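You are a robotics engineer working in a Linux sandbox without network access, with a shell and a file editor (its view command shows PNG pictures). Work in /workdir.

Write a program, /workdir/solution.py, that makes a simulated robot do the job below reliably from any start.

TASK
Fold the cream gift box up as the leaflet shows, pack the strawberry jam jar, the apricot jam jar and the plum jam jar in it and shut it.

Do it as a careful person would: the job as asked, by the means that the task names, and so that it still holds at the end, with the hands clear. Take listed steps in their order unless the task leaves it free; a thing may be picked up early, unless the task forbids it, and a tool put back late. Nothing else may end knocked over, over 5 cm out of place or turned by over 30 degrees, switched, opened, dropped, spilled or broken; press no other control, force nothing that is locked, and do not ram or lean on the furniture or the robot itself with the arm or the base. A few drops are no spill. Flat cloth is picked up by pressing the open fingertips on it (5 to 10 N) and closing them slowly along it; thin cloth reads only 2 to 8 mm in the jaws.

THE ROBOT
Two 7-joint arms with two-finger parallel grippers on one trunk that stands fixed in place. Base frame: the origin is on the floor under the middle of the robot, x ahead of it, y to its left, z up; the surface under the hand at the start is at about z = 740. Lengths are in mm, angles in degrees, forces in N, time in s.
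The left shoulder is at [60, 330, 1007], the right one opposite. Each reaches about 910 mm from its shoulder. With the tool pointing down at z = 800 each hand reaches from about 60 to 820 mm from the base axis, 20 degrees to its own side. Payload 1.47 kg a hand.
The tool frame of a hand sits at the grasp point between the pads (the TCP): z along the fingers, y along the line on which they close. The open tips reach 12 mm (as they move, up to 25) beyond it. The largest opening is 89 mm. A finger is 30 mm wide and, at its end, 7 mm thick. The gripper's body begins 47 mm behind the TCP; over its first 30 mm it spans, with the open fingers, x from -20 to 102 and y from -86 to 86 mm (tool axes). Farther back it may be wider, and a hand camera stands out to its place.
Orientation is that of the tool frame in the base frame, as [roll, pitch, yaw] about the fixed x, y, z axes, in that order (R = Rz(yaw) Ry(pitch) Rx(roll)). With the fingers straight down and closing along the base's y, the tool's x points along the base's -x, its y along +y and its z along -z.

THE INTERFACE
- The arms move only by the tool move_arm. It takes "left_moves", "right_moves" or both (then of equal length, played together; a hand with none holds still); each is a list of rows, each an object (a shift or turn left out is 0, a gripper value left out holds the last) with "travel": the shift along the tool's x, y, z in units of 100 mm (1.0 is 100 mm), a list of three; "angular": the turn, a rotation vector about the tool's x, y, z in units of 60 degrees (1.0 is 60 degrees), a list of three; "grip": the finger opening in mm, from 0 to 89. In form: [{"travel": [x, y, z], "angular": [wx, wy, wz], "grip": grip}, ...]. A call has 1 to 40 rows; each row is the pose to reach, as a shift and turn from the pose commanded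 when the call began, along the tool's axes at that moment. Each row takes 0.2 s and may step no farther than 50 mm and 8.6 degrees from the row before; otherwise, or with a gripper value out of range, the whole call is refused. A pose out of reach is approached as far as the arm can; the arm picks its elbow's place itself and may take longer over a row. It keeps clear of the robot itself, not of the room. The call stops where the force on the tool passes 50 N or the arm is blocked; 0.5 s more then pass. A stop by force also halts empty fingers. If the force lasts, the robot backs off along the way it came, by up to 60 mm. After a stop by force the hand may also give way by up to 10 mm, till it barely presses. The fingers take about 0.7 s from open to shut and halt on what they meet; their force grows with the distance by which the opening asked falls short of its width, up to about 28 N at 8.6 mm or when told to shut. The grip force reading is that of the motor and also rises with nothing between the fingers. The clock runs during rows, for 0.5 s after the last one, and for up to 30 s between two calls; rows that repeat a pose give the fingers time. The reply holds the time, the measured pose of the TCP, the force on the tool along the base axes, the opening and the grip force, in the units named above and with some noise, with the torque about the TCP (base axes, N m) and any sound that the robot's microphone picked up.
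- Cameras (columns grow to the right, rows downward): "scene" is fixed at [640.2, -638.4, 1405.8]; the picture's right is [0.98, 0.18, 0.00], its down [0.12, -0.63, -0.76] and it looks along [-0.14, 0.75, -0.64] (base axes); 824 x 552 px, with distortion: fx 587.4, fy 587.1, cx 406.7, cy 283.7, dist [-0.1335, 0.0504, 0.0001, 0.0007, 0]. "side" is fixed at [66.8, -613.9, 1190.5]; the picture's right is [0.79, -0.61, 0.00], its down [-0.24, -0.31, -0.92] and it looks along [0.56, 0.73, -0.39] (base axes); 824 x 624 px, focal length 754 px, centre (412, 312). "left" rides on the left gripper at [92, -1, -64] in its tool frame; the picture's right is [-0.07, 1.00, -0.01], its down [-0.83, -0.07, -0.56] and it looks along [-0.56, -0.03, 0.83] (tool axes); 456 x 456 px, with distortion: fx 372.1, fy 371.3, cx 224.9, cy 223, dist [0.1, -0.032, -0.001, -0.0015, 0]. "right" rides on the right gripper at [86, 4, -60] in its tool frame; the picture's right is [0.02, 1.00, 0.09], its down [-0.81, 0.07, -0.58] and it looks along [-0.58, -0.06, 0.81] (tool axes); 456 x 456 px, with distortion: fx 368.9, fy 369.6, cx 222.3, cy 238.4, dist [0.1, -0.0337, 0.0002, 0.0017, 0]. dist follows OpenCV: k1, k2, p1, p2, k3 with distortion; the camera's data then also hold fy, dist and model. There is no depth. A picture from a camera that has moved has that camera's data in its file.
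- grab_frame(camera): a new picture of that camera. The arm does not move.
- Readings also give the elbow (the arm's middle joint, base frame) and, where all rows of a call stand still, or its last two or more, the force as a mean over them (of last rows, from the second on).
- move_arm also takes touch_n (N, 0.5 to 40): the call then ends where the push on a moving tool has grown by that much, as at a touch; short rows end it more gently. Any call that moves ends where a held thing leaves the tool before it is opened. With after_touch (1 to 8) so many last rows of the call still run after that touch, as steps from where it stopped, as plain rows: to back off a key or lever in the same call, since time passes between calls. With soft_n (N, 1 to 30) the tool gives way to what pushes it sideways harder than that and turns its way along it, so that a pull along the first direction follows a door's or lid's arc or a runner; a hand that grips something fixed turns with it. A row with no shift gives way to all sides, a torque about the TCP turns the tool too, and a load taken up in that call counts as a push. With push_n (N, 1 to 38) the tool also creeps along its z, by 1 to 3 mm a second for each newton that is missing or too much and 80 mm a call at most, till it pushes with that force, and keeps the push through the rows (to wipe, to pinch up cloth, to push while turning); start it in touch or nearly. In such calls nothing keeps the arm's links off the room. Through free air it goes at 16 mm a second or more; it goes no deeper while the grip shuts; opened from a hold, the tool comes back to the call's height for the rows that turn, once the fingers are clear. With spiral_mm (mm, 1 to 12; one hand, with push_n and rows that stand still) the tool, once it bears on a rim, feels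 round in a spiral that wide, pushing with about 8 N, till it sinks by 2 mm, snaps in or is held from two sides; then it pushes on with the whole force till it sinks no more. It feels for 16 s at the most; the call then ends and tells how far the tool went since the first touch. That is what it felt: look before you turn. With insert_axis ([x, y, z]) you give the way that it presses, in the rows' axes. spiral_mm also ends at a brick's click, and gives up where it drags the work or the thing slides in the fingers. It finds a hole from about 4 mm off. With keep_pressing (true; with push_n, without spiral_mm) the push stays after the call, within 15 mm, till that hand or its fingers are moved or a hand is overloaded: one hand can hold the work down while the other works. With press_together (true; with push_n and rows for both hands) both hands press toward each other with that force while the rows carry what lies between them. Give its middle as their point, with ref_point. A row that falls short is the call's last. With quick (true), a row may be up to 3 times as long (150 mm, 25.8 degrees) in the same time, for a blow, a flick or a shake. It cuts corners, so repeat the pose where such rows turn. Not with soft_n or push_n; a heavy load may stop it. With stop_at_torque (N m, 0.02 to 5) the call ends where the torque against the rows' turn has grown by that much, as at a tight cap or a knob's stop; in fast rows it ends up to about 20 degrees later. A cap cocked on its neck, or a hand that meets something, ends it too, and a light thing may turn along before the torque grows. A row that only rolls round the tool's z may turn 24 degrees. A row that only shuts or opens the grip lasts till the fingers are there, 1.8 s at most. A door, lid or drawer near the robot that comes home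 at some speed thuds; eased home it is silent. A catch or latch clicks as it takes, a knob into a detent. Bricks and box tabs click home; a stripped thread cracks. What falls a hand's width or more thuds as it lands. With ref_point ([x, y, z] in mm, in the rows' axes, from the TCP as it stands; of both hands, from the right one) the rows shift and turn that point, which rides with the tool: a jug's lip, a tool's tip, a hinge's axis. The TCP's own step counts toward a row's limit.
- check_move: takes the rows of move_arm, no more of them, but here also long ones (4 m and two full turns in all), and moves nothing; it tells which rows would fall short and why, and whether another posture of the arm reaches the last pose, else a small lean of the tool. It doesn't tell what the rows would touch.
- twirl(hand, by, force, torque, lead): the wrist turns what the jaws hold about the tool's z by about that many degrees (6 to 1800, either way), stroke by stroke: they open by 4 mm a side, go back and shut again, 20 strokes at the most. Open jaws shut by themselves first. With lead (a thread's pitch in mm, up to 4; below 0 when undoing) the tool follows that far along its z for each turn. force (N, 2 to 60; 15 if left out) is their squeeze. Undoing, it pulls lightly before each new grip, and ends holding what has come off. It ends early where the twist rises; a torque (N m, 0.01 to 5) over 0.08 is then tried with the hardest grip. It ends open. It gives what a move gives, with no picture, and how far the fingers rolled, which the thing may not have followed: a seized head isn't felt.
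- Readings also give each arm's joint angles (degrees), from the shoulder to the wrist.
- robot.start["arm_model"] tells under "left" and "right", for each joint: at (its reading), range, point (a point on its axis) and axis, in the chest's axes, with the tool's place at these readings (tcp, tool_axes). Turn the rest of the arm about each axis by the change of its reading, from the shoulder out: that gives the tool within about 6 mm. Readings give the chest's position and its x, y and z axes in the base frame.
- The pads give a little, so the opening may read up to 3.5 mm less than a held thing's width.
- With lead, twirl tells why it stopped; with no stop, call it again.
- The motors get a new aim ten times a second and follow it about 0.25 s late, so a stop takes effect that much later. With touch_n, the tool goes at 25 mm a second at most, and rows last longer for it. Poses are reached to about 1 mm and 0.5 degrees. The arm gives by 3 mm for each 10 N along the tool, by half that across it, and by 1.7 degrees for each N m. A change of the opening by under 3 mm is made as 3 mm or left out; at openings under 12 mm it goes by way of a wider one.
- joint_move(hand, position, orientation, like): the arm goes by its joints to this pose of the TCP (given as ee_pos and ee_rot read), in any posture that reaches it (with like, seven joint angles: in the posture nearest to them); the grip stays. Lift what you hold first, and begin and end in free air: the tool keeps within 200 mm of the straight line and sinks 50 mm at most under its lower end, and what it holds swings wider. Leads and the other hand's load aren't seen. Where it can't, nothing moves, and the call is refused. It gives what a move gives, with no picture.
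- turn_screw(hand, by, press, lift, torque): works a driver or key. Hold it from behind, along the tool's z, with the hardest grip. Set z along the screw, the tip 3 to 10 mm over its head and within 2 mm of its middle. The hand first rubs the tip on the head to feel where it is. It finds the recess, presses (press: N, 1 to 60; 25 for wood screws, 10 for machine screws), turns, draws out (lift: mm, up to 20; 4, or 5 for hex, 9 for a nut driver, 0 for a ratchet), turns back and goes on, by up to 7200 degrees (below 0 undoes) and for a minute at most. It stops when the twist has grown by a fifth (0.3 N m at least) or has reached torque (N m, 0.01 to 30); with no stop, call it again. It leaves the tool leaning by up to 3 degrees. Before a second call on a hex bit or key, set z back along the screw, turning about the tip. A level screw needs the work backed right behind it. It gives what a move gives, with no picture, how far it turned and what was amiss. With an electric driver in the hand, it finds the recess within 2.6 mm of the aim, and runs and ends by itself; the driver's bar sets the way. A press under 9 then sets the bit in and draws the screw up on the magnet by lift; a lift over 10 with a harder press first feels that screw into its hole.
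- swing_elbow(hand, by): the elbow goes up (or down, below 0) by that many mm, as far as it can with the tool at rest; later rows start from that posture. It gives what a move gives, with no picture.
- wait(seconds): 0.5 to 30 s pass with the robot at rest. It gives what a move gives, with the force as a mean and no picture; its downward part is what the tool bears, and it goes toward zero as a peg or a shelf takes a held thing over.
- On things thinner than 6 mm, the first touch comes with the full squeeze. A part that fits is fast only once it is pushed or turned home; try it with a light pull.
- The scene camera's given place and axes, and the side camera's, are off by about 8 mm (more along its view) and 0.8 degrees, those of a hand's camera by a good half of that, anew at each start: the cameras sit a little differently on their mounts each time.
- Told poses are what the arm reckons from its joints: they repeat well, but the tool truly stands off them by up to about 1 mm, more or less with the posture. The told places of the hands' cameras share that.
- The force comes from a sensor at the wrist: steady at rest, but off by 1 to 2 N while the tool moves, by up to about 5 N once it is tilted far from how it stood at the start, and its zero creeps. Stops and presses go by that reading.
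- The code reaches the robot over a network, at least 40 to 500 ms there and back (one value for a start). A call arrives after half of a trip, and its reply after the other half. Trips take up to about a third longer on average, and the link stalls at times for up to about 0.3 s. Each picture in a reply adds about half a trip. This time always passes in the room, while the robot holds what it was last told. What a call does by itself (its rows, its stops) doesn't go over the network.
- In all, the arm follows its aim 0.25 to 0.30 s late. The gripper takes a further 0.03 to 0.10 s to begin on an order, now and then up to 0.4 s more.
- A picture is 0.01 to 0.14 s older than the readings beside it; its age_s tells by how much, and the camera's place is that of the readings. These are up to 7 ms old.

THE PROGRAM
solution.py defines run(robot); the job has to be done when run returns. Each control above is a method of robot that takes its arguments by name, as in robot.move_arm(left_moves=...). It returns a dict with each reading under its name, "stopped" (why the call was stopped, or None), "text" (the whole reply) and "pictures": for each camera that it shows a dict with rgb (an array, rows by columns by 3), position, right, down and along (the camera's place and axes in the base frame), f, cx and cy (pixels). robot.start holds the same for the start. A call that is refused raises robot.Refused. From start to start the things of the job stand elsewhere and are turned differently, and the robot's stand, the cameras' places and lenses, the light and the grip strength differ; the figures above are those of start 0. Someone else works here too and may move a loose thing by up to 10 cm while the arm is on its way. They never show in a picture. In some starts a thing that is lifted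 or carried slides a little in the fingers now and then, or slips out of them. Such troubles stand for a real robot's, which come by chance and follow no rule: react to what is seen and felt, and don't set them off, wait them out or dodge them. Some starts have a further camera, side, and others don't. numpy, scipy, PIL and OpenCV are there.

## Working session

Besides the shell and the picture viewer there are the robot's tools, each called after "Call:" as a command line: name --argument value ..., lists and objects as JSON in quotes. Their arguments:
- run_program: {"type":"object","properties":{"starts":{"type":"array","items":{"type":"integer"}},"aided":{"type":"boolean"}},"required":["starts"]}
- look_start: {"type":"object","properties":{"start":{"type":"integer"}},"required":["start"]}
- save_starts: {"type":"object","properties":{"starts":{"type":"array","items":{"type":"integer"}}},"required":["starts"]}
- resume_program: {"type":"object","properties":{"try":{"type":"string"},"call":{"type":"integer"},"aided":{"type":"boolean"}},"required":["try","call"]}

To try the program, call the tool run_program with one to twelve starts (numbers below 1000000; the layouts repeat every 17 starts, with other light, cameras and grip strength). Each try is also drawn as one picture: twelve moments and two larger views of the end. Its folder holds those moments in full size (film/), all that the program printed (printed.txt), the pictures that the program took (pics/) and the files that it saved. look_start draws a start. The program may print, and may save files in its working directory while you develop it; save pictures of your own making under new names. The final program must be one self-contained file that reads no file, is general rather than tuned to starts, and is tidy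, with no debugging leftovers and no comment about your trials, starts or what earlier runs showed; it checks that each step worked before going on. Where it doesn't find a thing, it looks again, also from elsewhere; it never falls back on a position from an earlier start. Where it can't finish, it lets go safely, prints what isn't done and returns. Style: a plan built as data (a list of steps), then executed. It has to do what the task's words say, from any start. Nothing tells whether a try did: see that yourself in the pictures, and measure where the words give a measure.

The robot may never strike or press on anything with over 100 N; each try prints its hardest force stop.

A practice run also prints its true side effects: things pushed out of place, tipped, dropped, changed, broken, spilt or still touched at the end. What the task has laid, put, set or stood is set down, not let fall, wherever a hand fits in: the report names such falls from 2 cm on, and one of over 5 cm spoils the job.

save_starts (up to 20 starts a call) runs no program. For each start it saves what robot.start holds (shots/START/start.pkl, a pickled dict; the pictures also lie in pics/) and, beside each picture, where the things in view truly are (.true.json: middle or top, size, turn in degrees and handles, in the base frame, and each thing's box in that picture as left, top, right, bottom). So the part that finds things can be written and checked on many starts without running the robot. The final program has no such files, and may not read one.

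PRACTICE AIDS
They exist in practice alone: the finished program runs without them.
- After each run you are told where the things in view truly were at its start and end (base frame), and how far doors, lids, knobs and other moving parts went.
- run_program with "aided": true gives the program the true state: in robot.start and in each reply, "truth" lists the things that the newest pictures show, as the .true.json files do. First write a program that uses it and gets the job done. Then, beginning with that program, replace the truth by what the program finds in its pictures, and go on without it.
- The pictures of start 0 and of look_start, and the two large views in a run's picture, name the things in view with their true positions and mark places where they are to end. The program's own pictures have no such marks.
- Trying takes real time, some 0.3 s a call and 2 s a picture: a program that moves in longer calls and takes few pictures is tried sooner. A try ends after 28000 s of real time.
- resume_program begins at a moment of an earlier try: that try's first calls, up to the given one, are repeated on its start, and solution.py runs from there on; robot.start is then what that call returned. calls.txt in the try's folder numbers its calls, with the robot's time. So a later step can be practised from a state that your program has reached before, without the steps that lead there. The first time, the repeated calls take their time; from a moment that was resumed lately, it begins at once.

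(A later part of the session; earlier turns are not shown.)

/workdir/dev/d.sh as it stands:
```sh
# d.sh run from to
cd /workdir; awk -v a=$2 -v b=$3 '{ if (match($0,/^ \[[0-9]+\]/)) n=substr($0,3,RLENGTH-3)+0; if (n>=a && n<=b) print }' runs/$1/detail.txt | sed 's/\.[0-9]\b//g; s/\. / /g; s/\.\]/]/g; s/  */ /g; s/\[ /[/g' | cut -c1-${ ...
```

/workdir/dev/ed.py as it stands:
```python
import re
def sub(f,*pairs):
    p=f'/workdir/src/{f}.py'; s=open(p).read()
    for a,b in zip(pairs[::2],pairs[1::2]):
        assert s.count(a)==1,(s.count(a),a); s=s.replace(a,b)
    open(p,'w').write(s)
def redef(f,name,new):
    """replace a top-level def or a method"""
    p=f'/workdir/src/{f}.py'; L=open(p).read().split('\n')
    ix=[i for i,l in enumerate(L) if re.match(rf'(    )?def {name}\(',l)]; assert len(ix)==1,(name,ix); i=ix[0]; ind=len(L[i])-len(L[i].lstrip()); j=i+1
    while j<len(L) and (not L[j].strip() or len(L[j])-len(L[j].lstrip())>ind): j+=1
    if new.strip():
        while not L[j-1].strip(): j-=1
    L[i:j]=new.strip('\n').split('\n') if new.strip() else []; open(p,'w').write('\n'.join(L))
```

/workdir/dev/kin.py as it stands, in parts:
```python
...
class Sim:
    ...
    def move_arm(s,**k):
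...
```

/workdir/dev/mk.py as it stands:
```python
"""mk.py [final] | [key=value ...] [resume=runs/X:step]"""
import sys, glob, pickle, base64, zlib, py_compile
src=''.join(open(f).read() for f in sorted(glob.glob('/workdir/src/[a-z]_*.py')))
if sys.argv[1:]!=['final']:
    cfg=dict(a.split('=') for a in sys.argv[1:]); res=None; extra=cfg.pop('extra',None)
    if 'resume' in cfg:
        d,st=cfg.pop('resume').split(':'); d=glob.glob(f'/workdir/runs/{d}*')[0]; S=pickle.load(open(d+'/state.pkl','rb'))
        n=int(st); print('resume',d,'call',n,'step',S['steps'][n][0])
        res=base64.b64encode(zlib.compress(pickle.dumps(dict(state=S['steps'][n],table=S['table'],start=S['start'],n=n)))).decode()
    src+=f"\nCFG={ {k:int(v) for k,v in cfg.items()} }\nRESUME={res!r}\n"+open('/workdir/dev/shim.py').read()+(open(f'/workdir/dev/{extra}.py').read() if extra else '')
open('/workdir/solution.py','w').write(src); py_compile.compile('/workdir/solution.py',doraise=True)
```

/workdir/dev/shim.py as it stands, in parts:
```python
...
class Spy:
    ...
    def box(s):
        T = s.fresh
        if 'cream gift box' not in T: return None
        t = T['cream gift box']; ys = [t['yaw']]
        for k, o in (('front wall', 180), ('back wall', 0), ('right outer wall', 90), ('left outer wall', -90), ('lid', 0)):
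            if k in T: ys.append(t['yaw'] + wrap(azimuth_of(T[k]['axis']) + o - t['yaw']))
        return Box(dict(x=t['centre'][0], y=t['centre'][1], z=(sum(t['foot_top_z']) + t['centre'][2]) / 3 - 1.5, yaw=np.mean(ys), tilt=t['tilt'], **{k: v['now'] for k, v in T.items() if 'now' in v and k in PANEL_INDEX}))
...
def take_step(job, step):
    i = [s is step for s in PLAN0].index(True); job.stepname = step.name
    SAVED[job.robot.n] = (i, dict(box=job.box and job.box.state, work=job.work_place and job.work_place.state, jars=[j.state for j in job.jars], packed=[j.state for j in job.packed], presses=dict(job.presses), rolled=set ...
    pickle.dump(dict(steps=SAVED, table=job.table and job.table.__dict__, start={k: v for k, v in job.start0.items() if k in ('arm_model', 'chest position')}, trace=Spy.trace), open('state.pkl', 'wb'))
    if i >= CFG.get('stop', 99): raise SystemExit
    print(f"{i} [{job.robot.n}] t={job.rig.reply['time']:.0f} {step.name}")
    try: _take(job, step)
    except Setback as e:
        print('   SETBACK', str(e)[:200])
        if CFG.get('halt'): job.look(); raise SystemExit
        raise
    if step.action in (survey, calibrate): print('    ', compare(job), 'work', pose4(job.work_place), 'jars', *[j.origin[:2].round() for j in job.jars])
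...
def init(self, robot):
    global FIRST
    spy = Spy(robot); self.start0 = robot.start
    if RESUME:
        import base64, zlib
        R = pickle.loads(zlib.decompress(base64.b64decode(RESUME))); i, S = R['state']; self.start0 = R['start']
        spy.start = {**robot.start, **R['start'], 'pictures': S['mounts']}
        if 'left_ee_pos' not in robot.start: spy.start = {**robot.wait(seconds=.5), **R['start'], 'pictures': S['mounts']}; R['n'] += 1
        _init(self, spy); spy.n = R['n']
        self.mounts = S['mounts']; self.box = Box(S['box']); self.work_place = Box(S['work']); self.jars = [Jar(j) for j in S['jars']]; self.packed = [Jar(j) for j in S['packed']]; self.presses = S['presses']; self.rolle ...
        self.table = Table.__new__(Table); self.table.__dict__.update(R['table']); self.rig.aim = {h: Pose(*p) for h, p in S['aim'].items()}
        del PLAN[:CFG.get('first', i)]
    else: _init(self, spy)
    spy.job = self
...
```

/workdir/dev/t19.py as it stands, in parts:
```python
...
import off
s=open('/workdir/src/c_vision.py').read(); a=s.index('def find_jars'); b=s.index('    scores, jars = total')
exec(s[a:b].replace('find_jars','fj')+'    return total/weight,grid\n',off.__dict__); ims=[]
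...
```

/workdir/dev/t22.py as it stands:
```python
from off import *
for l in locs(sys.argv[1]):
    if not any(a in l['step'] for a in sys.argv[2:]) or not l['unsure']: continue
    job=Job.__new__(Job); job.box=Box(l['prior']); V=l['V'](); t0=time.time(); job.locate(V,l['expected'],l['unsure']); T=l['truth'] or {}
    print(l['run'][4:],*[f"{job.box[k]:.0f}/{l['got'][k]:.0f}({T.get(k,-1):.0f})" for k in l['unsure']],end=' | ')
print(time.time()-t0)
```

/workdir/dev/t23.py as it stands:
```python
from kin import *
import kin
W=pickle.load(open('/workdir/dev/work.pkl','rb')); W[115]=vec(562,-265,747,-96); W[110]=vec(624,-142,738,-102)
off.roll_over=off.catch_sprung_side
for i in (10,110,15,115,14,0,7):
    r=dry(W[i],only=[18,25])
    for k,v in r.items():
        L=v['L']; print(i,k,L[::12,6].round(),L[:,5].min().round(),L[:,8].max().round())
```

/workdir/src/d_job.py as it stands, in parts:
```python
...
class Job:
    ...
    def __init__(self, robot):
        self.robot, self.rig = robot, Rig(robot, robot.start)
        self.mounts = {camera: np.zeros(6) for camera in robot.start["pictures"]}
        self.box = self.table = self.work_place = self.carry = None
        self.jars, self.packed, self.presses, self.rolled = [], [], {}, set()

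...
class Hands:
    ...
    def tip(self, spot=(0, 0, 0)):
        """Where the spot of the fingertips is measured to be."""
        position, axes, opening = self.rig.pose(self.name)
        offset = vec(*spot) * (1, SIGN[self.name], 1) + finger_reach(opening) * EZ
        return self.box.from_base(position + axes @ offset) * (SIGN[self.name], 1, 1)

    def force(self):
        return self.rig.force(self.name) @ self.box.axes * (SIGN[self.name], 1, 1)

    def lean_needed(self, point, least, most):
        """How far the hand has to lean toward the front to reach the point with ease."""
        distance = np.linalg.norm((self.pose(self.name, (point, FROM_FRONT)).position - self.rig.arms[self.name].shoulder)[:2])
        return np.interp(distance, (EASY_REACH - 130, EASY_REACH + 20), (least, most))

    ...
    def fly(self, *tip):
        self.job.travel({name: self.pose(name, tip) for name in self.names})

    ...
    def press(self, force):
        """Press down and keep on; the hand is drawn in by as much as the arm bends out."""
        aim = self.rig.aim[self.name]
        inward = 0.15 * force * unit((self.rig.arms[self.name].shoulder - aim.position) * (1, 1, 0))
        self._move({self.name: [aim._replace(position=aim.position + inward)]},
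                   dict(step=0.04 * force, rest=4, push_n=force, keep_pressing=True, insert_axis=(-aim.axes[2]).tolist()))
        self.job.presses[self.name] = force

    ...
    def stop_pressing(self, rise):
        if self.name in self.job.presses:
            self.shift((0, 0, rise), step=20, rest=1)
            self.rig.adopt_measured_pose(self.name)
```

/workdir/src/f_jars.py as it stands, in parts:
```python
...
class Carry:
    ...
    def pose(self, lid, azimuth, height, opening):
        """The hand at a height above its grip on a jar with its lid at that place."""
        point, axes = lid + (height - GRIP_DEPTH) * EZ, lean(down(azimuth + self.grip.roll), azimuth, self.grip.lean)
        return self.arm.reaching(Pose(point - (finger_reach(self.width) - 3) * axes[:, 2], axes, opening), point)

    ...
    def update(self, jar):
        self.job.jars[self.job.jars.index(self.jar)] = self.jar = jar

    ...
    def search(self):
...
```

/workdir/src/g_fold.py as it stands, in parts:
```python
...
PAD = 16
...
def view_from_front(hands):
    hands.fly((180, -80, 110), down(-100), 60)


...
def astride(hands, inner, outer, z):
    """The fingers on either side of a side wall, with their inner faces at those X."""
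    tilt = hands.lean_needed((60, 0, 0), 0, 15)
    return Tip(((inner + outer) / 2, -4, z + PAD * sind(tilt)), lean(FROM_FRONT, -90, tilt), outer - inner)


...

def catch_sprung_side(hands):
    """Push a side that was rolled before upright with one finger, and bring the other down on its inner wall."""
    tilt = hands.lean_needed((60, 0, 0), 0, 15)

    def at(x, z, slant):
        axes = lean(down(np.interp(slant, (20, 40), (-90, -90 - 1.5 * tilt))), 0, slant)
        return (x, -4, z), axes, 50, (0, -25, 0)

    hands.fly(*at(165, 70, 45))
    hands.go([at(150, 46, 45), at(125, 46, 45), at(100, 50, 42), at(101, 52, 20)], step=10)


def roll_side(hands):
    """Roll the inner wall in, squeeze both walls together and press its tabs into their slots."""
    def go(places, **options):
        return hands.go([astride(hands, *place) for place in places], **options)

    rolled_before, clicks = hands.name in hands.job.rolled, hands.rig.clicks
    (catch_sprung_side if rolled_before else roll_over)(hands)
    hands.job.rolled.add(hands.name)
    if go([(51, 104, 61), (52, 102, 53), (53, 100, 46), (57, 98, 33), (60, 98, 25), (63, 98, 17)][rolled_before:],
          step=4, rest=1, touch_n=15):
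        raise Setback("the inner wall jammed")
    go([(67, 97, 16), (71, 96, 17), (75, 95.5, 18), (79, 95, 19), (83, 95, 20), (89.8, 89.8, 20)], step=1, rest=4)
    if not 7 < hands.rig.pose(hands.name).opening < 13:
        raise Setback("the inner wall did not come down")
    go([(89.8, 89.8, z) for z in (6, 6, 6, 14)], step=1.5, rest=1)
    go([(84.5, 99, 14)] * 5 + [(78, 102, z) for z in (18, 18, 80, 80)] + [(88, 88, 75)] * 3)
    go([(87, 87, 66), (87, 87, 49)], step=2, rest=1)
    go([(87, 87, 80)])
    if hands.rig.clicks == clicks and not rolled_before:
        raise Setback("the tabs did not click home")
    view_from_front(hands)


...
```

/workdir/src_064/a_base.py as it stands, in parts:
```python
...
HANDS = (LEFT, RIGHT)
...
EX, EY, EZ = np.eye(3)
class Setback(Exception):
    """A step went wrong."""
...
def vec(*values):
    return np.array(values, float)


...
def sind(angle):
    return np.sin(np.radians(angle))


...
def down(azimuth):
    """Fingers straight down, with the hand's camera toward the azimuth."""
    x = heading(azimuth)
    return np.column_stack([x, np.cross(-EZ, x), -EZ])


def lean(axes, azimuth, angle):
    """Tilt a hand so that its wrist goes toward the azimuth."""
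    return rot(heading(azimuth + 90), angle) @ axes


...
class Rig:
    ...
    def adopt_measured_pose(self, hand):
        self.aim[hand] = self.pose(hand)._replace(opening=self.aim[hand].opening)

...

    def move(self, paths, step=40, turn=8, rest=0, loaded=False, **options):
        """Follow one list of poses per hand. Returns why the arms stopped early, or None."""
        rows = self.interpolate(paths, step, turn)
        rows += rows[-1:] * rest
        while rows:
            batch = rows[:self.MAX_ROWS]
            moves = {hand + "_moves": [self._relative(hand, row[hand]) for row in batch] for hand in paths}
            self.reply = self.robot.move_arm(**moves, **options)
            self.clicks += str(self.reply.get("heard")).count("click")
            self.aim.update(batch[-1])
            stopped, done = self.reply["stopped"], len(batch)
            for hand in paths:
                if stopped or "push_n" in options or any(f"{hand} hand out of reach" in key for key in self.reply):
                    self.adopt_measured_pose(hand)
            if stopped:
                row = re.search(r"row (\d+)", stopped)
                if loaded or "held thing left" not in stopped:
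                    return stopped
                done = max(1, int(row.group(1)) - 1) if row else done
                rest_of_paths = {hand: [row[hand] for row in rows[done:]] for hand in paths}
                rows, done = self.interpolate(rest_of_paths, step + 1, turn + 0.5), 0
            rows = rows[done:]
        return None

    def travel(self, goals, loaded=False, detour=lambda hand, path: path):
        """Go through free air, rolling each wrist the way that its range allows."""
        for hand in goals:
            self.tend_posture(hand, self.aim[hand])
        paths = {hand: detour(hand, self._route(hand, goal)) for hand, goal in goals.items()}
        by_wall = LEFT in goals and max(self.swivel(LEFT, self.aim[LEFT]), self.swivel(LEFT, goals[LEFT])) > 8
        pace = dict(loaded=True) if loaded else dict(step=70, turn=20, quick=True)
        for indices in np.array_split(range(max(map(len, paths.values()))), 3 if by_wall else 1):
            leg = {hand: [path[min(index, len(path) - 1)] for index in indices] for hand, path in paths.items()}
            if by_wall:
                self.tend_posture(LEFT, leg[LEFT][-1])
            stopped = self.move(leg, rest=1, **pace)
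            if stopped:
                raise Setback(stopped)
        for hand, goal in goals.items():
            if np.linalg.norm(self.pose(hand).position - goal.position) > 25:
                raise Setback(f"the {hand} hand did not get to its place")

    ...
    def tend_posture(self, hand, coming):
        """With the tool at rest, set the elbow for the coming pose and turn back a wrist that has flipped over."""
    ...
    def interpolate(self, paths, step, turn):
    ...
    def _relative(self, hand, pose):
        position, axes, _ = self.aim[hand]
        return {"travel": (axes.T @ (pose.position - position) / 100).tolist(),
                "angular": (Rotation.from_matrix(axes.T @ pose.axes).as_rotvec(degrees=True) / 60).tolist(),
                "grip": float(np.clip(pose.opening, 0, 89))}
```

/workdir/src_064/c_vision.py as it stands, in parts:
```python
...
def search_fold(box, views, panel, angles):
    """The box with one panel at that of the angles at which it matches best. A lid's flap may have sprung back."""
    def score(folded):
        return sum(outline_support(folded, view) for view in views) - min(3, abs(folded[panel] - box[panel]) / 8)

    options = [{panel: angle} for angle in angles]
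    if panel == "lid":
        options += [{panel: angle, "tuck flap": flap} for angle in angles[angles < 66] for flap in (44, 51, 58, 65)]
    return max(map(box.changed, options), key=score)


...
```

```bash
cd /workdir && python3 - <<'E'
import sys; sys.path.insert(0,'/workdir/dev')
from ed import *
redef('g_fold','catch_sprung_side','''
def catch_sprung_side(hands):
    """Push a side that was rolled before upright with one finger, and bring the other over its inner wall."""
    tilt = hands.lean_needed((60, 0, 0), 0, 15)

    def at(x, z, opening, slant=12):
        axes = lean(lean(down(-90 - 1.6 * slant), -90, tilt), 0, slant)
        return (x, -4 - slant, z + PAD * sind(tilt)), axes, opening, (0, -opening / 2, 0)

    hands.fly(*at(150, 85, 85))
    hands.go([at(150, 41, 85), at(130, 44, 85), at(117, 49, 85), at(112, 52, 62), at(105, 55, 52, 6)], step=10)
''')
redef('g_fold','roll_side','''
def draw_down(hands, pinch):
    """Pull the pinched walls down, ever harder, until the tabs click or the pads slide."""
    clicks, level, unloaded = hands.rig.clicks, hands.tip()[2], hands.force()[2]
    for depth in range(12, 40, 3):
        hands.go([pinch._replace(point=pinch.point - depth * EZ)], step=1.5, rest=2)
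        if hands.rig.clicks > clicks or hands.force()[2] > min(37 + unloaded, 37) or hands.tip()[2] < level - 7:
            break
    hands.go([pinch._replace(point=pinch.point + (hands.tip()[2] - level - 3) * EZ)], step=2, rest=1)


def roll_side(hands):
    """Roll the inner wall in, squeeze both walls together and press its tabs into their slots."""
    def go(places, **options):
        return hands.go([astride(hands, *place) for place in places], **options)

    job, rolled_before = hands.job, hands.name in hands.job.rolled
    (catch_sprung_side if rolled_before else roll_over)(hands)
    job.rolled.setdefault(hands.name, hands.rig.clicks)
    if go([(51, 104, 61), (52, 102, 53), (53, 100, 46), (57, 98, 33), (60, 98, 25), (63, 98, 17)][rolled_before:],
          step=4, rest=1, touch_n=15):
        raise Setback("the inner wall jammed")
    go([(67, 97, 16), (71, 96, 17), (75, 95.5, 18), (79, 95, 19), (83, 95, 20), (89.8, 89.8, 20)], step=1, rest=4)
    if not 7 < hands.rig.pose(hands.name).opening < 13:
        raise Setback("the inner wall did not come down")
    draw_down(hands, astride(hands, 89.8, 89.8, 20))
    go([(84.5, 99, 14)] * 5 + [(78, 102, z) for z in (18, 18, 80, 80)] + [(88, 88, 75)] * 3)
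    go([(87, 87, 66), (87, 87, 56)], step=2, rest=1)
    hands.press(22)
    go([(87, 87, 80)])
    if hands.rig.clicks == job.rolled[hands.name]:
        raise Setback("the tabs did not click home")
    view_from_front(hands)
''')
sub('d_job','self.presses, self.rolled = [], [], {}, set()','self.presses, self.rolled = [], [], {}, {}')
redef('a_base','move','''
    def move(self, paths, step=40, turn=8, rest=0, loaded=False, **options):
        """Follow one list of poses per hand. Returns why the arms were stopped, or None."""
        rows = self.interpolate(paths, step, turn)
        rows += rows[-1:] * rest
        while rows:
            batch = rows[:self.MAX_ROWS]
            moves = {hand + "_moves": [self._relative(hand, row[hand]) for row in batch] for hand in paths}
            self.reply = self.robot.move_arm(**moves, **options)
            self.clicks += str(self.reply.get("heard")).count("click")
            self.aim.update(batch[-1])
            stopped = self.reply["stopped"]
            cut_short = stopped or "".join(str(note) for key, note in self.reply.items() if "out of reach" in key)
            if cut_short or "push_n" in options:
                for hand in paths:
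                    self.adopt_measured_pose(hand)
            if stopped and (loaded or "held thing left" not in stopped):
                return stopped
            last = re.search(r"row (\\d+)", cut_short)
            rows = rows[max(1, int(last.group(1)) - bool(stopped)) if last else len(batch):]
            rows = self.interpolate({hand: [row[hand] for row in rows] for hand in paths}, step + 1, turn + 0.5)
        return None
''')
sub('c_vision','''A lid's flap may have sprung back."""''','''What hangs on it may have sprung back."""''','''    return max(map(box.changed, options), key=score)''','''    for side in HANDS:
        if panel == f"{side} outer wall" and box[f"{side} inner wall"] > 85:
            options += [{panel: angle, f"{side} wall top": 44, f"{side} inner wall": 65} for angle in range(44, 61, 2)]
    return max(map(box.changed, options), key=score)''')
s=open('/workdir/dev/shim.py').read()
s=s.replace("rolled=set(job.rolled)","rolled={k: v - job.rig.clicks for k, v in job.rolled.items()}").replace("self.rolled = S.get('rolled', set())","self.rolled = S['rolled'] if isinstance(S['rolled'], dict) else {k: 0 for k in S['rolled']}")
open('/workdir/dev/shim.py','w').write(s)
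E
cd dev; python3 t23.py; sed -n 60,80p off.py; python3 t22.py 065 roll;  python3 t22.py 063 roll
```

```text
10 (18, 'left') [  90. -117. -152. -153. -153. -154. -154. -155. -155. -154.] 30.0 553.0
10 (25, 'right') [  86. -152. -150. -151. -152. -152. -152. -152. -152.] 34.0 475.0
110 (18, 'left') [  91. -112. -147. -149. -149. -150. -149. -150. -150. -150.] 30.0 563.0
110 (25, 'right') [  86. -156. -154. -155. -155. -156. -156. -156. -156.] 35.0 476.0
15 (18, 'left') [  92. -100. -131. -138. -138. -138. -138. -139. -139. -139.] 30.0 585.0
15 (25, 'right') [  84. -168. -167. -167. -167. -168. -168. -168. -168.] 34.0 472.0
115 (18, 'left') [  92.  -89. -119. -130. -129. -130. -129. -130. -131. -130.] 30.0 600.0
115 (25, 'right') [  88. -138. -175. -175. -176. -177. -177. -177. -176. -176.] 35.0 475.0
14 (18, 'left') [  89. -123. -159. -159. -160. -160. -160. -160. -160. -160.] 36.0 477.0
14 (25, 'right') [  91. -107. -142. -141. -142. -142. -142. -142. -142. -142.] 29.0 475.0
0 (18, 'left') [  90. -111. -147. -145. -145. -146. -146. -146. -146. -146.] 29.0 474.0
0 (25, 'right') [  90. -116. -152. -149. -150. -151. -151. -151. -150. -150.] 30.0 473.0
7 (18, 'left') [  90. -122. -159. -155. -155. -156. -156. -156. -156. -156.] 28.0 472.0
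7 (25, 'right') [  91. -104. -139. -138. -139. -139. -139. -139. -139. -139.] 28.0 473.0
def locs(run):
    for d in sorted(glob.glob(f'/workdir/runs/{run}'+('' if 'start' in run else '*'))):
        if not os.path.exists(d+'/locs.pkl'): continue
        F=picfiles(d)
        for l in pickle.load(open(d+'/locs.pkl','rb')):
            l['run']=os.path.basename(d); l['V']=lambda l=l,F=F:[View(c,loadpic(F[n]),sp,m.copy()) for c,n,sp,m in l['views'] if F[n].endswith(c+'.png') or 1/0]
            yield l
def views_of(run,a,b,mounts=None):
    d=glob.glob(f'/workdir/runs/{run}')[0]; S=pickle.load(open(d+'/state.pkl','rb')); F=picfiles(d); st={**startof(0),**S['start']}; rig=Rig(FakeRobot(st),st); V=[]
    if mounts is None: mounts=S['steps'][max(n for n in S['steps'] if n<=a or n==min(S['steps']))][1]['mounts']
    for n in sorted(F):
        if a<=n<=b:
            t=[x for x in S['trace'] if x[0]<n][-1][1]; rig.reply={f'{h}_{k}':v for h in HANDS for k,v in zip(('joint angles','elbow','ee_pos','ee_rot','grip_width'),t[h])}
            c=F[n][:-4].split('_')[-1]; V.append(View(c,loadpic(F[n]),robot_spheres(rig,c),mounts[c]))
    return V,mounts,rig
def survey_off(run):
    V,M,rig=views_of(run,0,22); guess=Box({"x": 520, "y": -60, "z": 740, "yaw": 0})
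    box = search_place(search_place(guess, V[:8], 372, 180, 12), V, 24, 6, 4)
    for c in M: aim_camera(box,V,c)
    return fit(box, V, {"x": 20, "y": 20, "z": 10, "yaw": 5}, M, (14, 10, 8, 5, 3, 2, 2, 2)),V,M,rig
start10 53/90(-1) | start10 52/90(-1) | start15 52/90(-1) | start15 53/90(-1) | start15 54/90(-1) | 1.074422836303711
start1 90/89(-1) | start1 90/90(90) | start13 90/90(-1) | start13 90/90(90) | start14 90/89(-1) | start14 56/93(-1) | start14 90/99(90) | start14 90/97(-1) | start14 90/97(-1) | start14 90/99(90) | start14 90/97(-1) | start3 90/91(-1) | start3 90/90(90) | start5 90/90(-1) | start5 90/90(-1) | start6 90/89(-1) | start6 90/89(90) | start7 90/90(90) | start7 90/90(90) | start8 90/90(-1) | start8 90/89(-1) | 0.9418723583221436
```

```bash
cd /workdir && python3 dev/mk.py resume=065_start10:312
```

```text
resume /workdir/runs/065_start10 call 312 step 18
```

Call:
resume_program --try "runs/065_start10" --call 312 --aided true

```text
start 10: the program ran to its end; ended at 1010 s after 357 calls; force stops 0; side effects: none; picture: runs/066_start10/film.png
truly, at the start (base frame, mm): cream gift box middle [574.0, -215.0, 740.0], turned -130.0 degrees; strawberry jam jar middle [760.0, -7.0, 757.0], turned 33.0 degrees; cream gift box inside top [577.0, -217.0, 741.0], turned -130.0 degrees; apricot jam jar middle [723.0, 61.0, 757.0], turned -89.0 degrees; plum jam jar middle [851.0, 70.0, 757.0], turned -149.0 degrees; cream gift box right front ear middle [436.0, -249.0, 740.0], turned to -0.0 degrees (shut 90.0, open 0.0); cream gift box right outer wall middle [496.0, -309.0, 740.0], turned to 0.1 degrees (shut 90.0, open 0.0); cream gift box right wall top middle [475.0, -334.0, 740.0], turned to 0.0 degrees (shut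 90.0, open 0.0); cream gift box right inner wall middle [455.0, -358.0, 740.0], turned to 0.0 degrees (shut 90.0, open 0.0); cream gift box front wall middle [508.0, -160.0, 740.0], turned to 0.0 degrees (shut 90.0, open 0.0); cream gift box left front ear middle [582.0, -72.0, 740.0], turned to 0.0 degrees (shut 90.0, open 0.0); mixer handle middle [320.0, -456.0, 754.0], turned -40.0 degrees; cream gift box right back ear middle [565.0, -357.0, 740.0], turned to -0.0 degrees (shut 90.0, open 0.0); thrust ring middle [400.0, -460.0, 743.0], turned -145.0 degrees; cream gift box back wall middle [640.0, -269.0, 740.0], turned to -0.0 degrees (shut 90.0, open 0.0); cartridge middle [497.0, -499.0, 777.0], turned -140.0 degrees
truly, at the end (base frame, mm): cream gift box middle [650.0, -85.0, 740.0], turned -98.0 degrees; strawberry jam jar middle [633.0, -48.0, 760.0], turned 13.0 degrees; apricot jam jar middle [666.0, -85.0, 760.0], turned -99.0 degrees; plum jam jar middle [630.0, -119.0, 760.0], turned -156.0 degrees; cream gift box tuck flap middle [707.0, -93.0, 933.0], turned to 1.0 degrees (shut 90.0, open 0.0); cream gift box left lid wing middle [696.0, -13.0, 854.0], turned to 101.1 degrees (shut 90.0, open 0.0); cream gift box left wall top middle [662.0, 4.0, 798.0], turned to 88.2 degrees (shut 90.0, open 0.0); cream gift box lid middle [706.0, -93.0, 853.0], turned to -0.9 degrees (shut 90.0, open 0.0); cream gift box right lid wing middle [682.0, -191.0, 854.0], turned to 31.5 degrees (shut 90.0, open 0.0); cream gift box left outer wall middle [662.0, 8.0, 769.0], turned to 89.5 degrees (shut 90.0, open 0.0); cream gift box left inner wall middle [662.0, 0.0, 769.0], turned to 91.1 degrees (shut 90.0, open 0.0); cream gift box left back ear middle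 [693.0, 0.0, 767.0], turned to 89.5 degrees (shut 90.0, open 0.0); cream gift box right wall top middle [637.0, -175.0, 798.0], turned to 91.7 degrees (shut 90.0, open 0.0); cartridge middle [497.0, -499.0, 777.0], turned -140.0 degrees; cream gift box right front ear middle [606.0, -170.0, 768.0], turned to 89.5 degrees (shut 90.0, open 0.0); cream gift box front wall middle [593.0, -77.0, 768.0], turned to 89.5 degrees (shut 90.0, open 0.0)
truly, parts that move: cream gift box right front ear turns from 90 (shut) to 0 (open) degrees: -0 at the start, -74.1 to 160.9 on the way, 89.5 at the end; cream gift box right outer wall turns from 90 (shut) to 0 (open) degrees: 0.1 at the start, -0 to 90.4 on the way, 89.5 at the end; cream gift box right wall top turns from 90 (shut) to 0 (open) degrees: 0 at the start, 0 to 98.9 on the way, 91.7 at the end; cream gift box right inner wall turns from 90 (shut) to 0 (open) degrees: 0 at the start, 0 to 108.8 on the way, 87.6 at the end; cream gift box front wall turns from 90 (shut) to 0 (open) degrees: 0 at the start, 0 to 161.5 on the way, 89.5 at the end; cream gift box left front ear turns from 90 (shut) to 0 (open) degrees: 0 at the start, -74.1 to 161.9 on the way, 89.5 at the end; cream gift box right back ear turns from 90 (shut) to 0 (open) degrees: -0 at the start, -78.8 to 155.7 on the way, 89.5 at the end; cream gift box back wall turns from 90 (shut) to 0 (open) degrees: -0 at the start, -0 to 162.9 on the way, 90.1 at the end
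```

```bash
cd /workdir && python3 dev/sm.py 066; python3 dev/mk.py resume=065_start15:327
```

```text
== 066_start10
24 [382] t=589 raise the right side
 loc 285 0.79 err[-2.3 -1.5 -0.1 0.9] row=41
25 [391] t=606 roll the right inner wall in
 loc 127 0.82 err[-2.4 -0.6 -0.1 0.2] row=90(90)
27 [418] t=658 pack the first jar
 loc 201 0.69 err[-1.3 -1.4 -0.1 1.1]
28 [447] t=692 pack the second jar
 loc 207 0.73 err[-0.3 -1.5 -0.1 0.9]
 loc 201 0.68 err[-0.3 -1.5 -0.1 1.1]
29 [495] t=757 pack the third jar
 loc 201 0.68 err[-0.3 -1.5 -0.1 1.1]
32 [570] t=862 fold the lid's wings
 SETBACK the right lid wing stands at 37 degrees
32 [596] t=899 fold the lid's wings
 SETBACK the right lid wing stands at 36 degrees
32 [622] t=936 fold the lid's wings
 SETBACK the right lid wing stands at 34 degrees
32 [648] t=974 fold the lid's wings
 SETBACK the right lid wing stands at 33 degrees
Not done: fold the lid's wings; bend the tuck flap; back the box; shut the lid; take the hands away.
END
  elbow 374.1
resume /workdir/runs/065_start15 call 327 step 18
```

Call:
resume_program --try "runs/065_start15" --call 327 --aided true

```text
start 15: the program ran to its end; ended at 1154 s after 385 calls; force stops 0; side effects: none; picture: runs/067_start15/film.png
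truly, at the start (base frame, mm): cream gift box middle [621.0, -327.0, 749.0], turned -48.0 degrees; strawberry jam jar middle [742.0, -80.0, 768.0], turned -108.0 degrees; cream gift box inside top [624.0, -324.0, 751.0], turned -48.0 degrees; apricot jam jar middle [635.0, -74.0, 768.0], turned -92.0 degrees; plum jam jar middle [798.0, -28.0, 768.0], turned -14.0 degrees; cream gift box left front ear middle [481.0, -299.0, 749.0], turned to -0.0 degrees (shut 90.0, open 0.0); cream gift box left wall top middle [516.0, -212.0, 749.0], turned to 0.0 degrees (shut 90.0, open 0.0); cream gift box left outer wall middle [538.0, -236.0, 749.0], turned to -0.0 degrees (shut 90.0, open 0.0); cream gift box left inner wall middle [495.0, -189.0, 749.0], turned to 0.0 degrees (shut 90.0, open 0.0); cream gift box front wall middle [558.0, -384.0, 749.0], turned to 0.0 degrees (shut 90.0, open 0.0); mixer handle middle [287.0, -464.0, 766.0], turned -42.0 degrees; cream gift box left back ear middle [606.0, -185.0, 749.0], turned to 0.0 degrees (shut 90.0, open 0.0); new cartridge middle [419.0, -592.0, 787.0], turned -144.0 degrees; cream gift box right front ear middle [636.0, -469.0, 749.0], turned to -0.0 degrees (shut 90.0, open 0.0); cream gift box back wall middle [684.0, -269.0, 749.0], turned to -0.0 degrees (shut 90.0, open 0.0); cartridge middle [488.0, -605.0, 787.0], turned -138.0 degrees
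truly, at the end (base frame, mm): cream gift box middle [557.0, -284.0, 749.0], turned -84.0 degrees; cream gift box right wall top middle [566.0, -373.0, 807.0], turned to 92.7 degrees (shut 90.0, open 0.0); cream gift box right front ear middle [534.0, -376.0, 777.0], turned to 89.5 degrees (shut 90.0, open 0.0); cream gift box right lid wing middle [566.0, -365.0, 784.0], turned to 91.3 degrees (shut 90.0, open 0.0); cream gift box right outer wall middle [567.0, -377.0, 779.0], turned to 89.5 degrees (shut 90.0, open 0.0); cream gift box right inner wall middle [566.0, -369.0, 779.0], turned to 86.6 degrees (shut 90.0, open 0.0); cream gift box left wall top middle [548.0, -194.0, 808.0], turned to 84.5 degrees (shut 90.0, open 0.0); cream gift box lid middle [558.0, -284.0, 806.0], turned to 90.6 degrees (shut 90.0, open 0.0); cream gift box tuck flap middle [504.0, -289.0, 779.0], turned to 89.0 degrees (shut 90.0, open 0.0); cream gift box front wall middle [501.0, -289.0, 778.0], turned to 89.2 degrees (shut 90.0, open 0.0); cream gift box left outer wall middle [548.0, -190.0, 779.0], turned to 89.5 degrees (shut 90.0, open 0.0); cream gift box left lid wing middle [549.0, -202.0, 784.0], turned to 88.9 degrees (shut 90.0, open 0.0); cream gift box left inner wall middle [548.0, -198.0, 780.0], turned to 94.8 degrees (shut 90.0, open 0.0); cream gift box back wall middle [613.0, -278.0, 779.0], turned to 91.1 degrees (shut 90.0, open 0.0); mixer handle middle [287.0, -464.0, 766.0], turned -42.0 degrees; cartridge middle [488.0, -605.0, 787.0], turned -138.0 degrees
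truly, parts that move: cream gift box left front ear turns from 90 (shut) to 0 (open) degrees: -0 at the start, -74.1 to 161.5 on the way, 89.5 at the end; cream gift box left wall top turns from 90 (shut) to 0 (open) degrees: 0 at the start, -0.3 to 87.7 on the way, 84.5 at the end; cream gift box left outer wall turns from 90 (shut) to 0 (open) degrees: -0 at the start, -0.1 to 90.4 on the way, 89.5 at the end; cream gift box left inner wall turns from 90 (shut) to 0 (open) degrees: 0 at the start, 0 to 114.7 on the way, 94.8 at the end; cream gift box front wall turns from 90 (shut) to 0 (open) degrees: 0 at the start, 0 to 161.5 on the way, 89.2 at the end; cream gift box left back ear turns from 90 (shut) to 0 (open) degrees: 0 at the start, -78.8 to 154.9 on the way, 89.5 at the end; cream gift box right front ear turns from 90 (shut) to 0 (open) degrees: -0 at the start, -74.1 to 160.2 on the way, 89.5 at the end; cream gift box back wall turns from 90 (shut) to 0 (open) degrees: -0 at the start, -0 to 163.1 on the way, 91.1 at the end
```

```bash
cd /workdir && python3 dev/sm.py 067
```

```text
== 067_start15
18 [327] t=516 roll the left inner wall in
 SETBACK the tabs did not click home
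24 [427] t=714 raise the right side
 loc 426 0.51 err[-1. 0.5 0.4 0.5] row=38(40) rwt=21(14) riw=-2(4)
25 [436] t=729 roll the right inner wall in
 loc 229 0.51 err[ 4.3 0.4 0.4 -0.9] row=90(90)
27 [463] t=785 pack the first jar
 loc 237 0.50 [ 561.8 -269.6 748.2 -97.5]
28 [511] t=851 pack the second jar
 loc 237 0.55 [ 561.1 -269.8 748.2 -97.5]
29 [566] t=923 pack the third jar
 loc 237 0.55 [ 560.8 -269.9 748.2 -97.5]
32 [640] t=1028 fold the lid's wings
 loc 550 0.43 err[-2.1 6.1 0.4 -0.1] llw=95(85) rlw=64(92)
34 [670] t=1084 back the box
 loc 435 0.72 err[-2. -0.7 0.4 -0.5]
35 [679] t=1096 shut the lid
 !! J6 686
 !! J6 687
 !! J6 688
 !! 695 right hand OOR row 19 (row 19: joint 1, 7 at its end (1 is at the shoulder); short by 35.0 mm and 1.0 degrees)
36 [703] t=1135 take the hands away
The box is folded, packed and shut.
END
  elbow 0
```

```bash
cd /workdir && f() { sh dev/d.sh $1 $2 $3 260 | sed -E 's/ (bw|fw|lbe|lfe|rbe|rfe|liw|low|lwt|riw|row|rwt)=[-0-9]+//g'; }; f 066_start10 532 582; echo; g() { sh dev/d.sh $1 $2 $3 260 | sed -E 's/ (bw|fw|lbe|lfe|rbe|rfe)=[-0-9]+//g; s/\| [lr] \[[^]]*\] F\[[^]]*\] g[0-9]+ //'; }; g 066_start10 317 330; echo; g 067_start15 329 345; g 067_start15 352 372
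```

```text
 [532] 811 |*l [35 -14 36] F[-0 0 -0] g38 | r [251 -68 156] F[-0 -0 0] g60 @627,-139,738/-102/0
 [533] 814 |*l [34 -14 24] F[-0 0 0] g38 | r [251 -68 156] F[-0 -0 0] g60 @627,-139,738/-102/0
 !! 533 stopped stopped in row 9 (left hand): the force on the tool changed by as much as was asked; the commanded pose now lies on the row's line, as far along as the tool got
 [534] 815 |*l [35 -14 25] F[-0 0 0] g46 | r [251 -68 156] F[-0 -0 0] g60 @627,-139,738/-102/0
 [535] 816 |*l [35 -15 55] F[-0 0 0] g46 | r [251 -68 156] F[-0 -0 0] g60 @627,-139,738/-102/0
 [536] 817 |*l [36 -31 83] F[-0 0 -0] g46 | r [251 -68 156] F[-0 -0 0] g60 @627,-139,738/-102/0
 [537] 818 | l [35 -30 85] F[-0 0 0] g46 | r [251 -68 156] F[-0 -0 0] g60 @627,-139,738/-102/0
 JM [38 38 2 89 -19 35 -137] [45 38 -5 89 -10 34 -142]
 [538] 820 |*l [170 -11 100] F[-0 0 0] g46 | r [251 -68 156] F[-0 -0 0] g60 @627,-139,738/-102/0
 [539] 821 | l [170 -11 100] F[-0 0 0] g46 | r [251 -68 156] F[-0 -0 0] g60 @627,-139,738/-102/0
 loc 201 0.68 err[-0 -1 -0 1] 
30 [543] t=821 turn the box into reach
 [544] 824 |*l [99 -29 85] F[-0 0 0] g26 | r [250 -69 156] F[-0 -0 0] g60 @627,-139,738/-102/0
 [545] 825 |*l [90 -8 39] F[-0 0 -0] g26 | r [250 -69 156] F[-0 0 0] g60 @627,-139,738/-102/0
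 [546] 826 |*l [89 -7 40] F[0 -0 3] g9 | r [250 -69 156] F[-0 0 0] g60 @628,-141,738/-102/0
 [547] 828 |*l [89 -6 40] F[-0 0 2] g9 | r [250 -69 156] F[-0 0 0] g60 @629,-142,738/-102/0
 [548] 830 |*l [81 -39 40] F[-0 -0 0] g9 | r [250 -69 156] F[-0 0 0] g60 @628,-141,738/-81/0
 [549] 832 |*l [89 -7 41] F[-0 0 0] g25 | r [209 -154 156] F[-0 0 0] g60 @628,-141,738/-80/0
 [550] 833 |*l [89 -19 101] F[-0 0 0] g25 | r [209 -154 156] F[-0 0 0] g60 @628,-141,738/-80/0
 [551] 835 | l [89 -19 101] F[-0 -0 0] g25 | r [209 -154 156] F[-0 0 0] g60 @628,-141,738/-80/0
 JM [57 32 -19 98 -15 35 -117] [46 31 -6 97 -26 38 -110]
 [552] 839 |*l [250 -59 170] F[-0 0 0] g59 |*r [251 -64 155] F[-0 -0 0 ] g60 @628,-141,738/-80/0
 [553] 840 | l [249 -59 170] F[-0 0 0] g59 | r [251 -64 155] F[-0 0 -0] g60 @628,-141,738/-80/0
 loc 231 0.84 err[-0 0 -0 -0] 
31 [557] t=840 bend the lid's wings
 [558] 845 |*l [229 -30 210] F[-0 -0 0] g31 |*r [231 -33 195] F[0 -0 0] g30 @628,-141,738/-80/0
 [559] 847 |*l [150 53 200] F[-0 -0 0] g28 |*r [152 50 183] F[-0 -0 0] g30 @628,-141,738/-80/0
 [560] 849 |*l [116 53 128] F[0 0 0 ] g28 |*r [118 49 111] F[-0 0 0] g30 @628,-141,738/-80/0
 [561] 850 |*l [116 53 128] F[-0 0 0] g2 |*r [118 50 111] F[0 0 0] g2 @623,-141,738/-82/0
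 [562] 854 |*l [77 19 129] F[-2 0 2 ] g3 |*r [79 17 111] F[-2 0 0] g3 llw=96 rlw=95 @624,-141,738/-82/0
 [563] 858 |*l [115 15 168] F[-0 0 -0] g30 |*r [116 11 153] F[-0 0 0] g30 llw=48 rlw=47 @624,-141,738/-82/0
 [564] 859 | l [114 14 169] F[-0 -0 0] g30 | r [116 11 154] F[-0 -0 0] g30 llw=48 rlw=47 @624,-141,738/-82/0
 JM [53 25 -23 99 15 35 -8] [38 23 -7 99 4 35 -1]
 [565] 860 |*l [150 25 175 ] F[0 -0 0] g49 |*r [151 21 158] F[-0 -0 0 ] g49 llw=48 rlw=47 @624,-141,738/-82/0
 !! elbow 565 [250, 369, 1232]
 [566] 862 | l [150 25 175] F[0 -0 0] g49 | r [151 21 158] F[-0 0 0] g49 llw=48 rlw=47 @624,-141,738/-82/0
 loc 636 0.82 err[-1 -0 -0 0] llw=48(48) rlw=48(47)
32 [570] t=862 fold the lid's wings
 [571] 867 | l [150 26 174] F[-0 -0 0] g49 | r [151 29 158] F[-0 0 0] g49 llw=48 rlw=47 @624,-141,738/-82/0
 JM [-23 33 50 104 26 33 -84] [25 24 -9 101 62 50 -103]
 [572] 868 |*l [149 48 112] F[0 0 0] g44 |*r [151 42 96] F[0 0 0] g44 llw=48 rlw=47 @624,-141,738/-82/0
 [573] 871 |*l [86 43 112] F[0 -0 0] g44 |*r [87 39 96] F[0 0 0] g44 llw=82 rlw=47 @629,-153,738/-84/0
 [574] 874 |*l [58 54 112] F[-0 -2 0] g7 |*r [62 53 98] F[1 2 2] g29 llw=171 l=-4 rlw=33 @629,-130,738/-86/0
 [575] 877 |*l [139 41 113] F[-0 0 0] g56 |*r [140 37 97] F[-0 -0 0] g56 llw=90 rlw=36 @642,-120,738/-96/0
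 [576] 879 |*l [150 25 174] F[-0 -0 0] g48 |*r [151 21 158] F[0 0 0] g49 llw=90 rlw=36 @642,-120,738/-96/0
 [577] 880 | l [150 25 174] F[-0 -0 0] g48 | r [151 21 158] F[0 0 0] g49 llw=90 rlw=36 @642,-120,738/-96/0
 loc 606 0.85 err[-1 -0 -0 0 ] llw=90(90) rlw=35(36)
 [582] 888 |*l [176 -20 190 ] F[-0 0 0] g88 |*r [223 -73 176] F[-0 -0 0] g88 llw=90 rlw=36 @642,-120,738/-96/0

 [317] 479 |*l [80 -4 20] F[-1 -0 1] g34 liw=74 low=90 lwt=79 @624,-142,738/-102/0
 [318] 490 |*l [90 -3 23] F[2 -0 -0] g9 liw=110 low=90 lwt=70 @624,-142,738/-102/0
 [319] 493 |*l [90 -2 22] F[5 -8 15] g9 liw=110 low=90 lwt=71 @624,-142,738/-102/0
 [320] 494 |*l [90 -2 22] F[6 -10 19] g9 liw=109 low=90 lwt=71 @624,-142,738/-102/0
 [321] 496 |*l [89 -2 22] F[7 -12 22] g9 liw=109 low=90 lwt=71 @624,-142,738/-102/0
 [322] 497 |*l [89 -2 22] F[7 -13 25] g9 liw=108 low=90 lwt=72 @624,-142,738/-102/0
 [323] 498 |*l [90 -0 20] F[8 -14 27] g9 liw=103 low=90 lwt=77 @625,-142,738/-102/0
 [324] 500 |*l [89 0 18] F[7 -12 28] g9 liw=101 low=90 lwt=80 @625,-142,738/-102/0
 !! 324 heard click, click
 [325] 503 |*l [90 -0 18] F[1 4 1] g9 liw=101 low=90 lwt=80 @625,-142,738/-102/0
 [326] 506 |*l [87 -3 79] F[-0 0 0] g0 liw=101 low=90 lwt=79 @625,-142,738/-102/0
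 [327] 509 |*l [86 -4 65] F[0 -2 7] g0 liw=101 low=90 lwt=79 @625,-142,738/-102/0
 [328] 511 |*l [85 -3 64] F[0 -5 20] g0 liw=89 low=90 lwt=91 @625,-142,738/-102/0
 [329] 512 |*l [89 -7 64] F[-0 -0 0] g0 liw=88 low=90 lwt=91 @625,-142,738/-102/0
 [330] 515 |*l [182 -83 93 ] F[0 0 0] g60 lwt=91 @625,-142,738/-102/0

 [329] 522 |*l [111 -2 101 ] F[0 -0 -0] g86 liw=65 low=51 lwt=43 @563,-265,747/-96/0
 [330] 526 |*l [80 -5 62] F[1 -0 -0] g52 liw=65 low=82 lwt=43 @563,-265,747/-96/0
 [331] 529 |*l [80 -4 20] F[-0 -1 0] g34 liw=92 low=88 lwt=60 @563,-265,747/-96/0
 [332] 540 |*l [90 -4 22 ] F[3 -0 0] g9 liw=114 low=90 lwt=66 @563,-265,747/-96/0
 [333] 542 |*l [90 -3 21] F[8 -7 12] g9 liw=114 low=90 lwt=66 @563,-266,747/-97/0
 [334] 544 |*l [89 -3 21] F[10 -9 16] g9 liw=114 low=90 lwt=66 @563,-266,747/-97/0
 [335] 545 |*l [89 -2 21 ] F[11 -10 18] g9 liw=113 low=90 lwt=67 @563,-266,747/-97/0
 [336] 547 |*l [89 -1 18] F[11 -9 19] g9 liw=113 low=90 lwt=67 @564,-266,747/-97/0
 [337] 548 |*l [89 -0 16] F[12 -8 19] g9 liw=112 low=90 lwt=68 @564,-266,747/-97/0
 [338] 550 |*l [89 0 14] F[10 -6 20] g9 liw=111 low=90 lwt=69 @564,-266,747/-97/0
 [339] 553 |*l [89 -0 14] F[1 2 0 ] g9 liw=111 low=90 lwt=70 @563,-266,747/-96/0
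 [340] 556 |*l [88 -3 79] F[0 -0 -0] g0 liw=68 low=52 lwt=43 @563,-266,747/-96/0
 [341] 559 |*l [84 -4 65] F[0 -2 8 ] g0 liw=73 low=53 lwt=45 @563,-266,747/-96/0
 [342] 561 |*l [82 -4 65] F[-1 -2 21] g0 liw=78 low=56 lwt=40 @563,-266,747/-96/0
 [343] 562 |*l [92 -6 65] F[-0 0 2] g0 liw=78 low=51 lwt=41 @563,-266,747/-96/0
 SETBACK the tabs did not click home
Could not roll the left inner wall in: the tabs did not click home.
 [344] 564 |*l [94 -5 62] F[-1 -0 19] g11 liw=78 low=52 lwt=41 @563,-266,747/-96/0
 [345] 565 |*l [98 -12 76] F[0 -0 0] g10 liw=68 low=52 lwt=42 @563,-266,747/-96/0
 !! 345 stopped stopped in row 3 (left hand): the held thing left the tool; the commanded pose is now the measured one
 [355] 580 | r [60 -7 2] F[-0 2 21] g31 @563,-266,747/-97/0
 JM [68 47 -53 66 36 82 122] [43 36 -8 68 5 74 137]
 [356] 585 |*l [111 -2 100] F[0 -0 0] g85 liw=68 low=52 lwt=42 @563,-266,747/-97/0
 [357] 588 |*l [80 -5 62] F[1 -0 0 ] g52 liw=68 low=83 lwt=43 @563,-266,747/-97/0
 [358] 592 |*l [79 -3 20] F[-0 0 0] g35 liw=93 low=87 lwt=58 @563,-266,747/-97/0
 [359] 602 |*l [90 -4 22] F[3 -1 0] g9 liw=115 low=90 lwt=65 @563,-266,747/-96/0
 [360] 605 |*l [89 -3 22 ] F[10 -8 13] g9 liw=115 low=90 lwt=65 @563,-266,747/-97/0
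 [361] 607 |*l [89 -3 21] F[10 -9 16] g9 liw=114 low=90 lwt=65 @563,-266,747/-97/0
 [362] 608 |*l [89 -2 19] F[11 -9 17] g9 liw=114 low=90 lwt=66 @563,-266,747/-97/0
 [363] 610 |*l [89 -1 18] F[11 -7 18] g9 liw=113 low=90 lwt=66 @563,-266,747/-97/0
 [364] 611 |*l [89 -1 18] F[13 -10 22] g9 liw=113 low=90 lwt=66 @563,-266,747/-97/0
 [365] 613 |*l [89 -1 18] F[15 -12 27 ] g9 liw=113 low=90 lwt=67 @563,-266,747/-97/0
 [366] 614 |*l [89 -1 18] F[17 -14 31] g9 liw=113 low=90 lwt=67 @563,-266,747/-97/0
 [367] 616 |*l [89 -1 17] F[18 -16 34] g9 liw=112 low=90 lwt=68 @563,-266,747/-97/0
 [368] 617 |*l [89 -0 16] F[17 -14 35] g9 liw=110 low=90 lwt=70 @563,-266,747/-97/0
 [369] 619 |*l [89 0 13] F[17 -13 35] g9 liw=109 low=90 lwt=71 @563,-267,747/-97/0
 [370] 623 |*l [89 -0 13] F[0 2 0] g9 liw=108 low=90 lwt=72 @563,-267,747/-97/0
 [371] 626 |*l [87 -4 78] F[0 -0 0] g0 liw=108 low=90 lwt=70 @562,-267,747/-96/0
 [372] 629 |*l [86 -4 65] F[1 -1 6] g0 liw=103 low=90 lwt=76 @562,-267,747/-96/0
```

```bash
cd /workdir && python3 - <<'E'
import sys; sys.path.insert(0,'/workdir/dev')
from ed import *
redef('g_fold','draw_down','''
def draw_down(hands, pinch):
    """Rub the pads down the pinched walls, bearing on the inner one, until the tabs click."""
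    clicks, level, unloaded, offset = hands.rig.clicks, hands.tip()[2], hands.force() * EZ, vec(3, 0, -5)
    for _ in range(14):
        hands.go([pinch._replace(point=pinch.point + offset)], step=1.5, rest=2)
        force = hands.force()
        if hands.rig.clicks > clicks or np.linalg.norm(force) > 39 or hands.tip()[2] < level - 13:
            break
        offset += (*(force[:2] + (10, 0)) / 4, -3)
    hands.go([pinch._replace(point=pinch.point + (hands.tip()[2] - level - 3) * EZ)], step=2, rest=1)
''')
sub('g_fold','''    go([(87, 87, 80)])
''','''    hands.stop_pressing(35)
''',', unloaded, offset = hands.rig.clicks, hands.tip()[2], hands.force() * EZ, vec',', offset = hands.rig.clicks, hands.tip()[2], vec')
sub('a_base','''        for hand in goals:
            self.tend_posture(hand, self.aim[hand])
''','''        for hand in goals:
            if np.linalg.norm(self.pose(hand).position - self.aim[hand].position) > 6:
                self.adopt_measured_pose(hand)
            self.tend_posture(hand, self.aim[hand])
''')
E
cat > dev/g.sh <<'E'
sh /workdir/dev/d.sh $1 $2 $3 260 | sed -E 's/ (bw|fw|lbe|lfe|rbe|rfe)=[-0-9]+//g; s/\| [lr] \[[^]]*\] F\[[^]]*\] g[0-9]+ //; s/stopped stopped//; s/; the commanded.*//' | grep -v "^ JM"
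E
cat > dev/f.sh <<'E'
sh /workdir/dev/d.sh $1 $2 $3 260 | sed -E 's/ (lbe|lfe|rbe|rfe|liw|low|lwt|riw|row|rwt)=[-0-9]+//g; s/\| [lr] \[[^]]*\] F\[[^]]*\] g[0-9]+ //; s/stopped stopped//; s/; the commanded.*//' | grep -v "^ JM"
E
python3 dev/mk.py resume=065_start15:327 stop=19 halt=1
```

```text
resume /workdir/runs/065_start15 call 327 step 18
```

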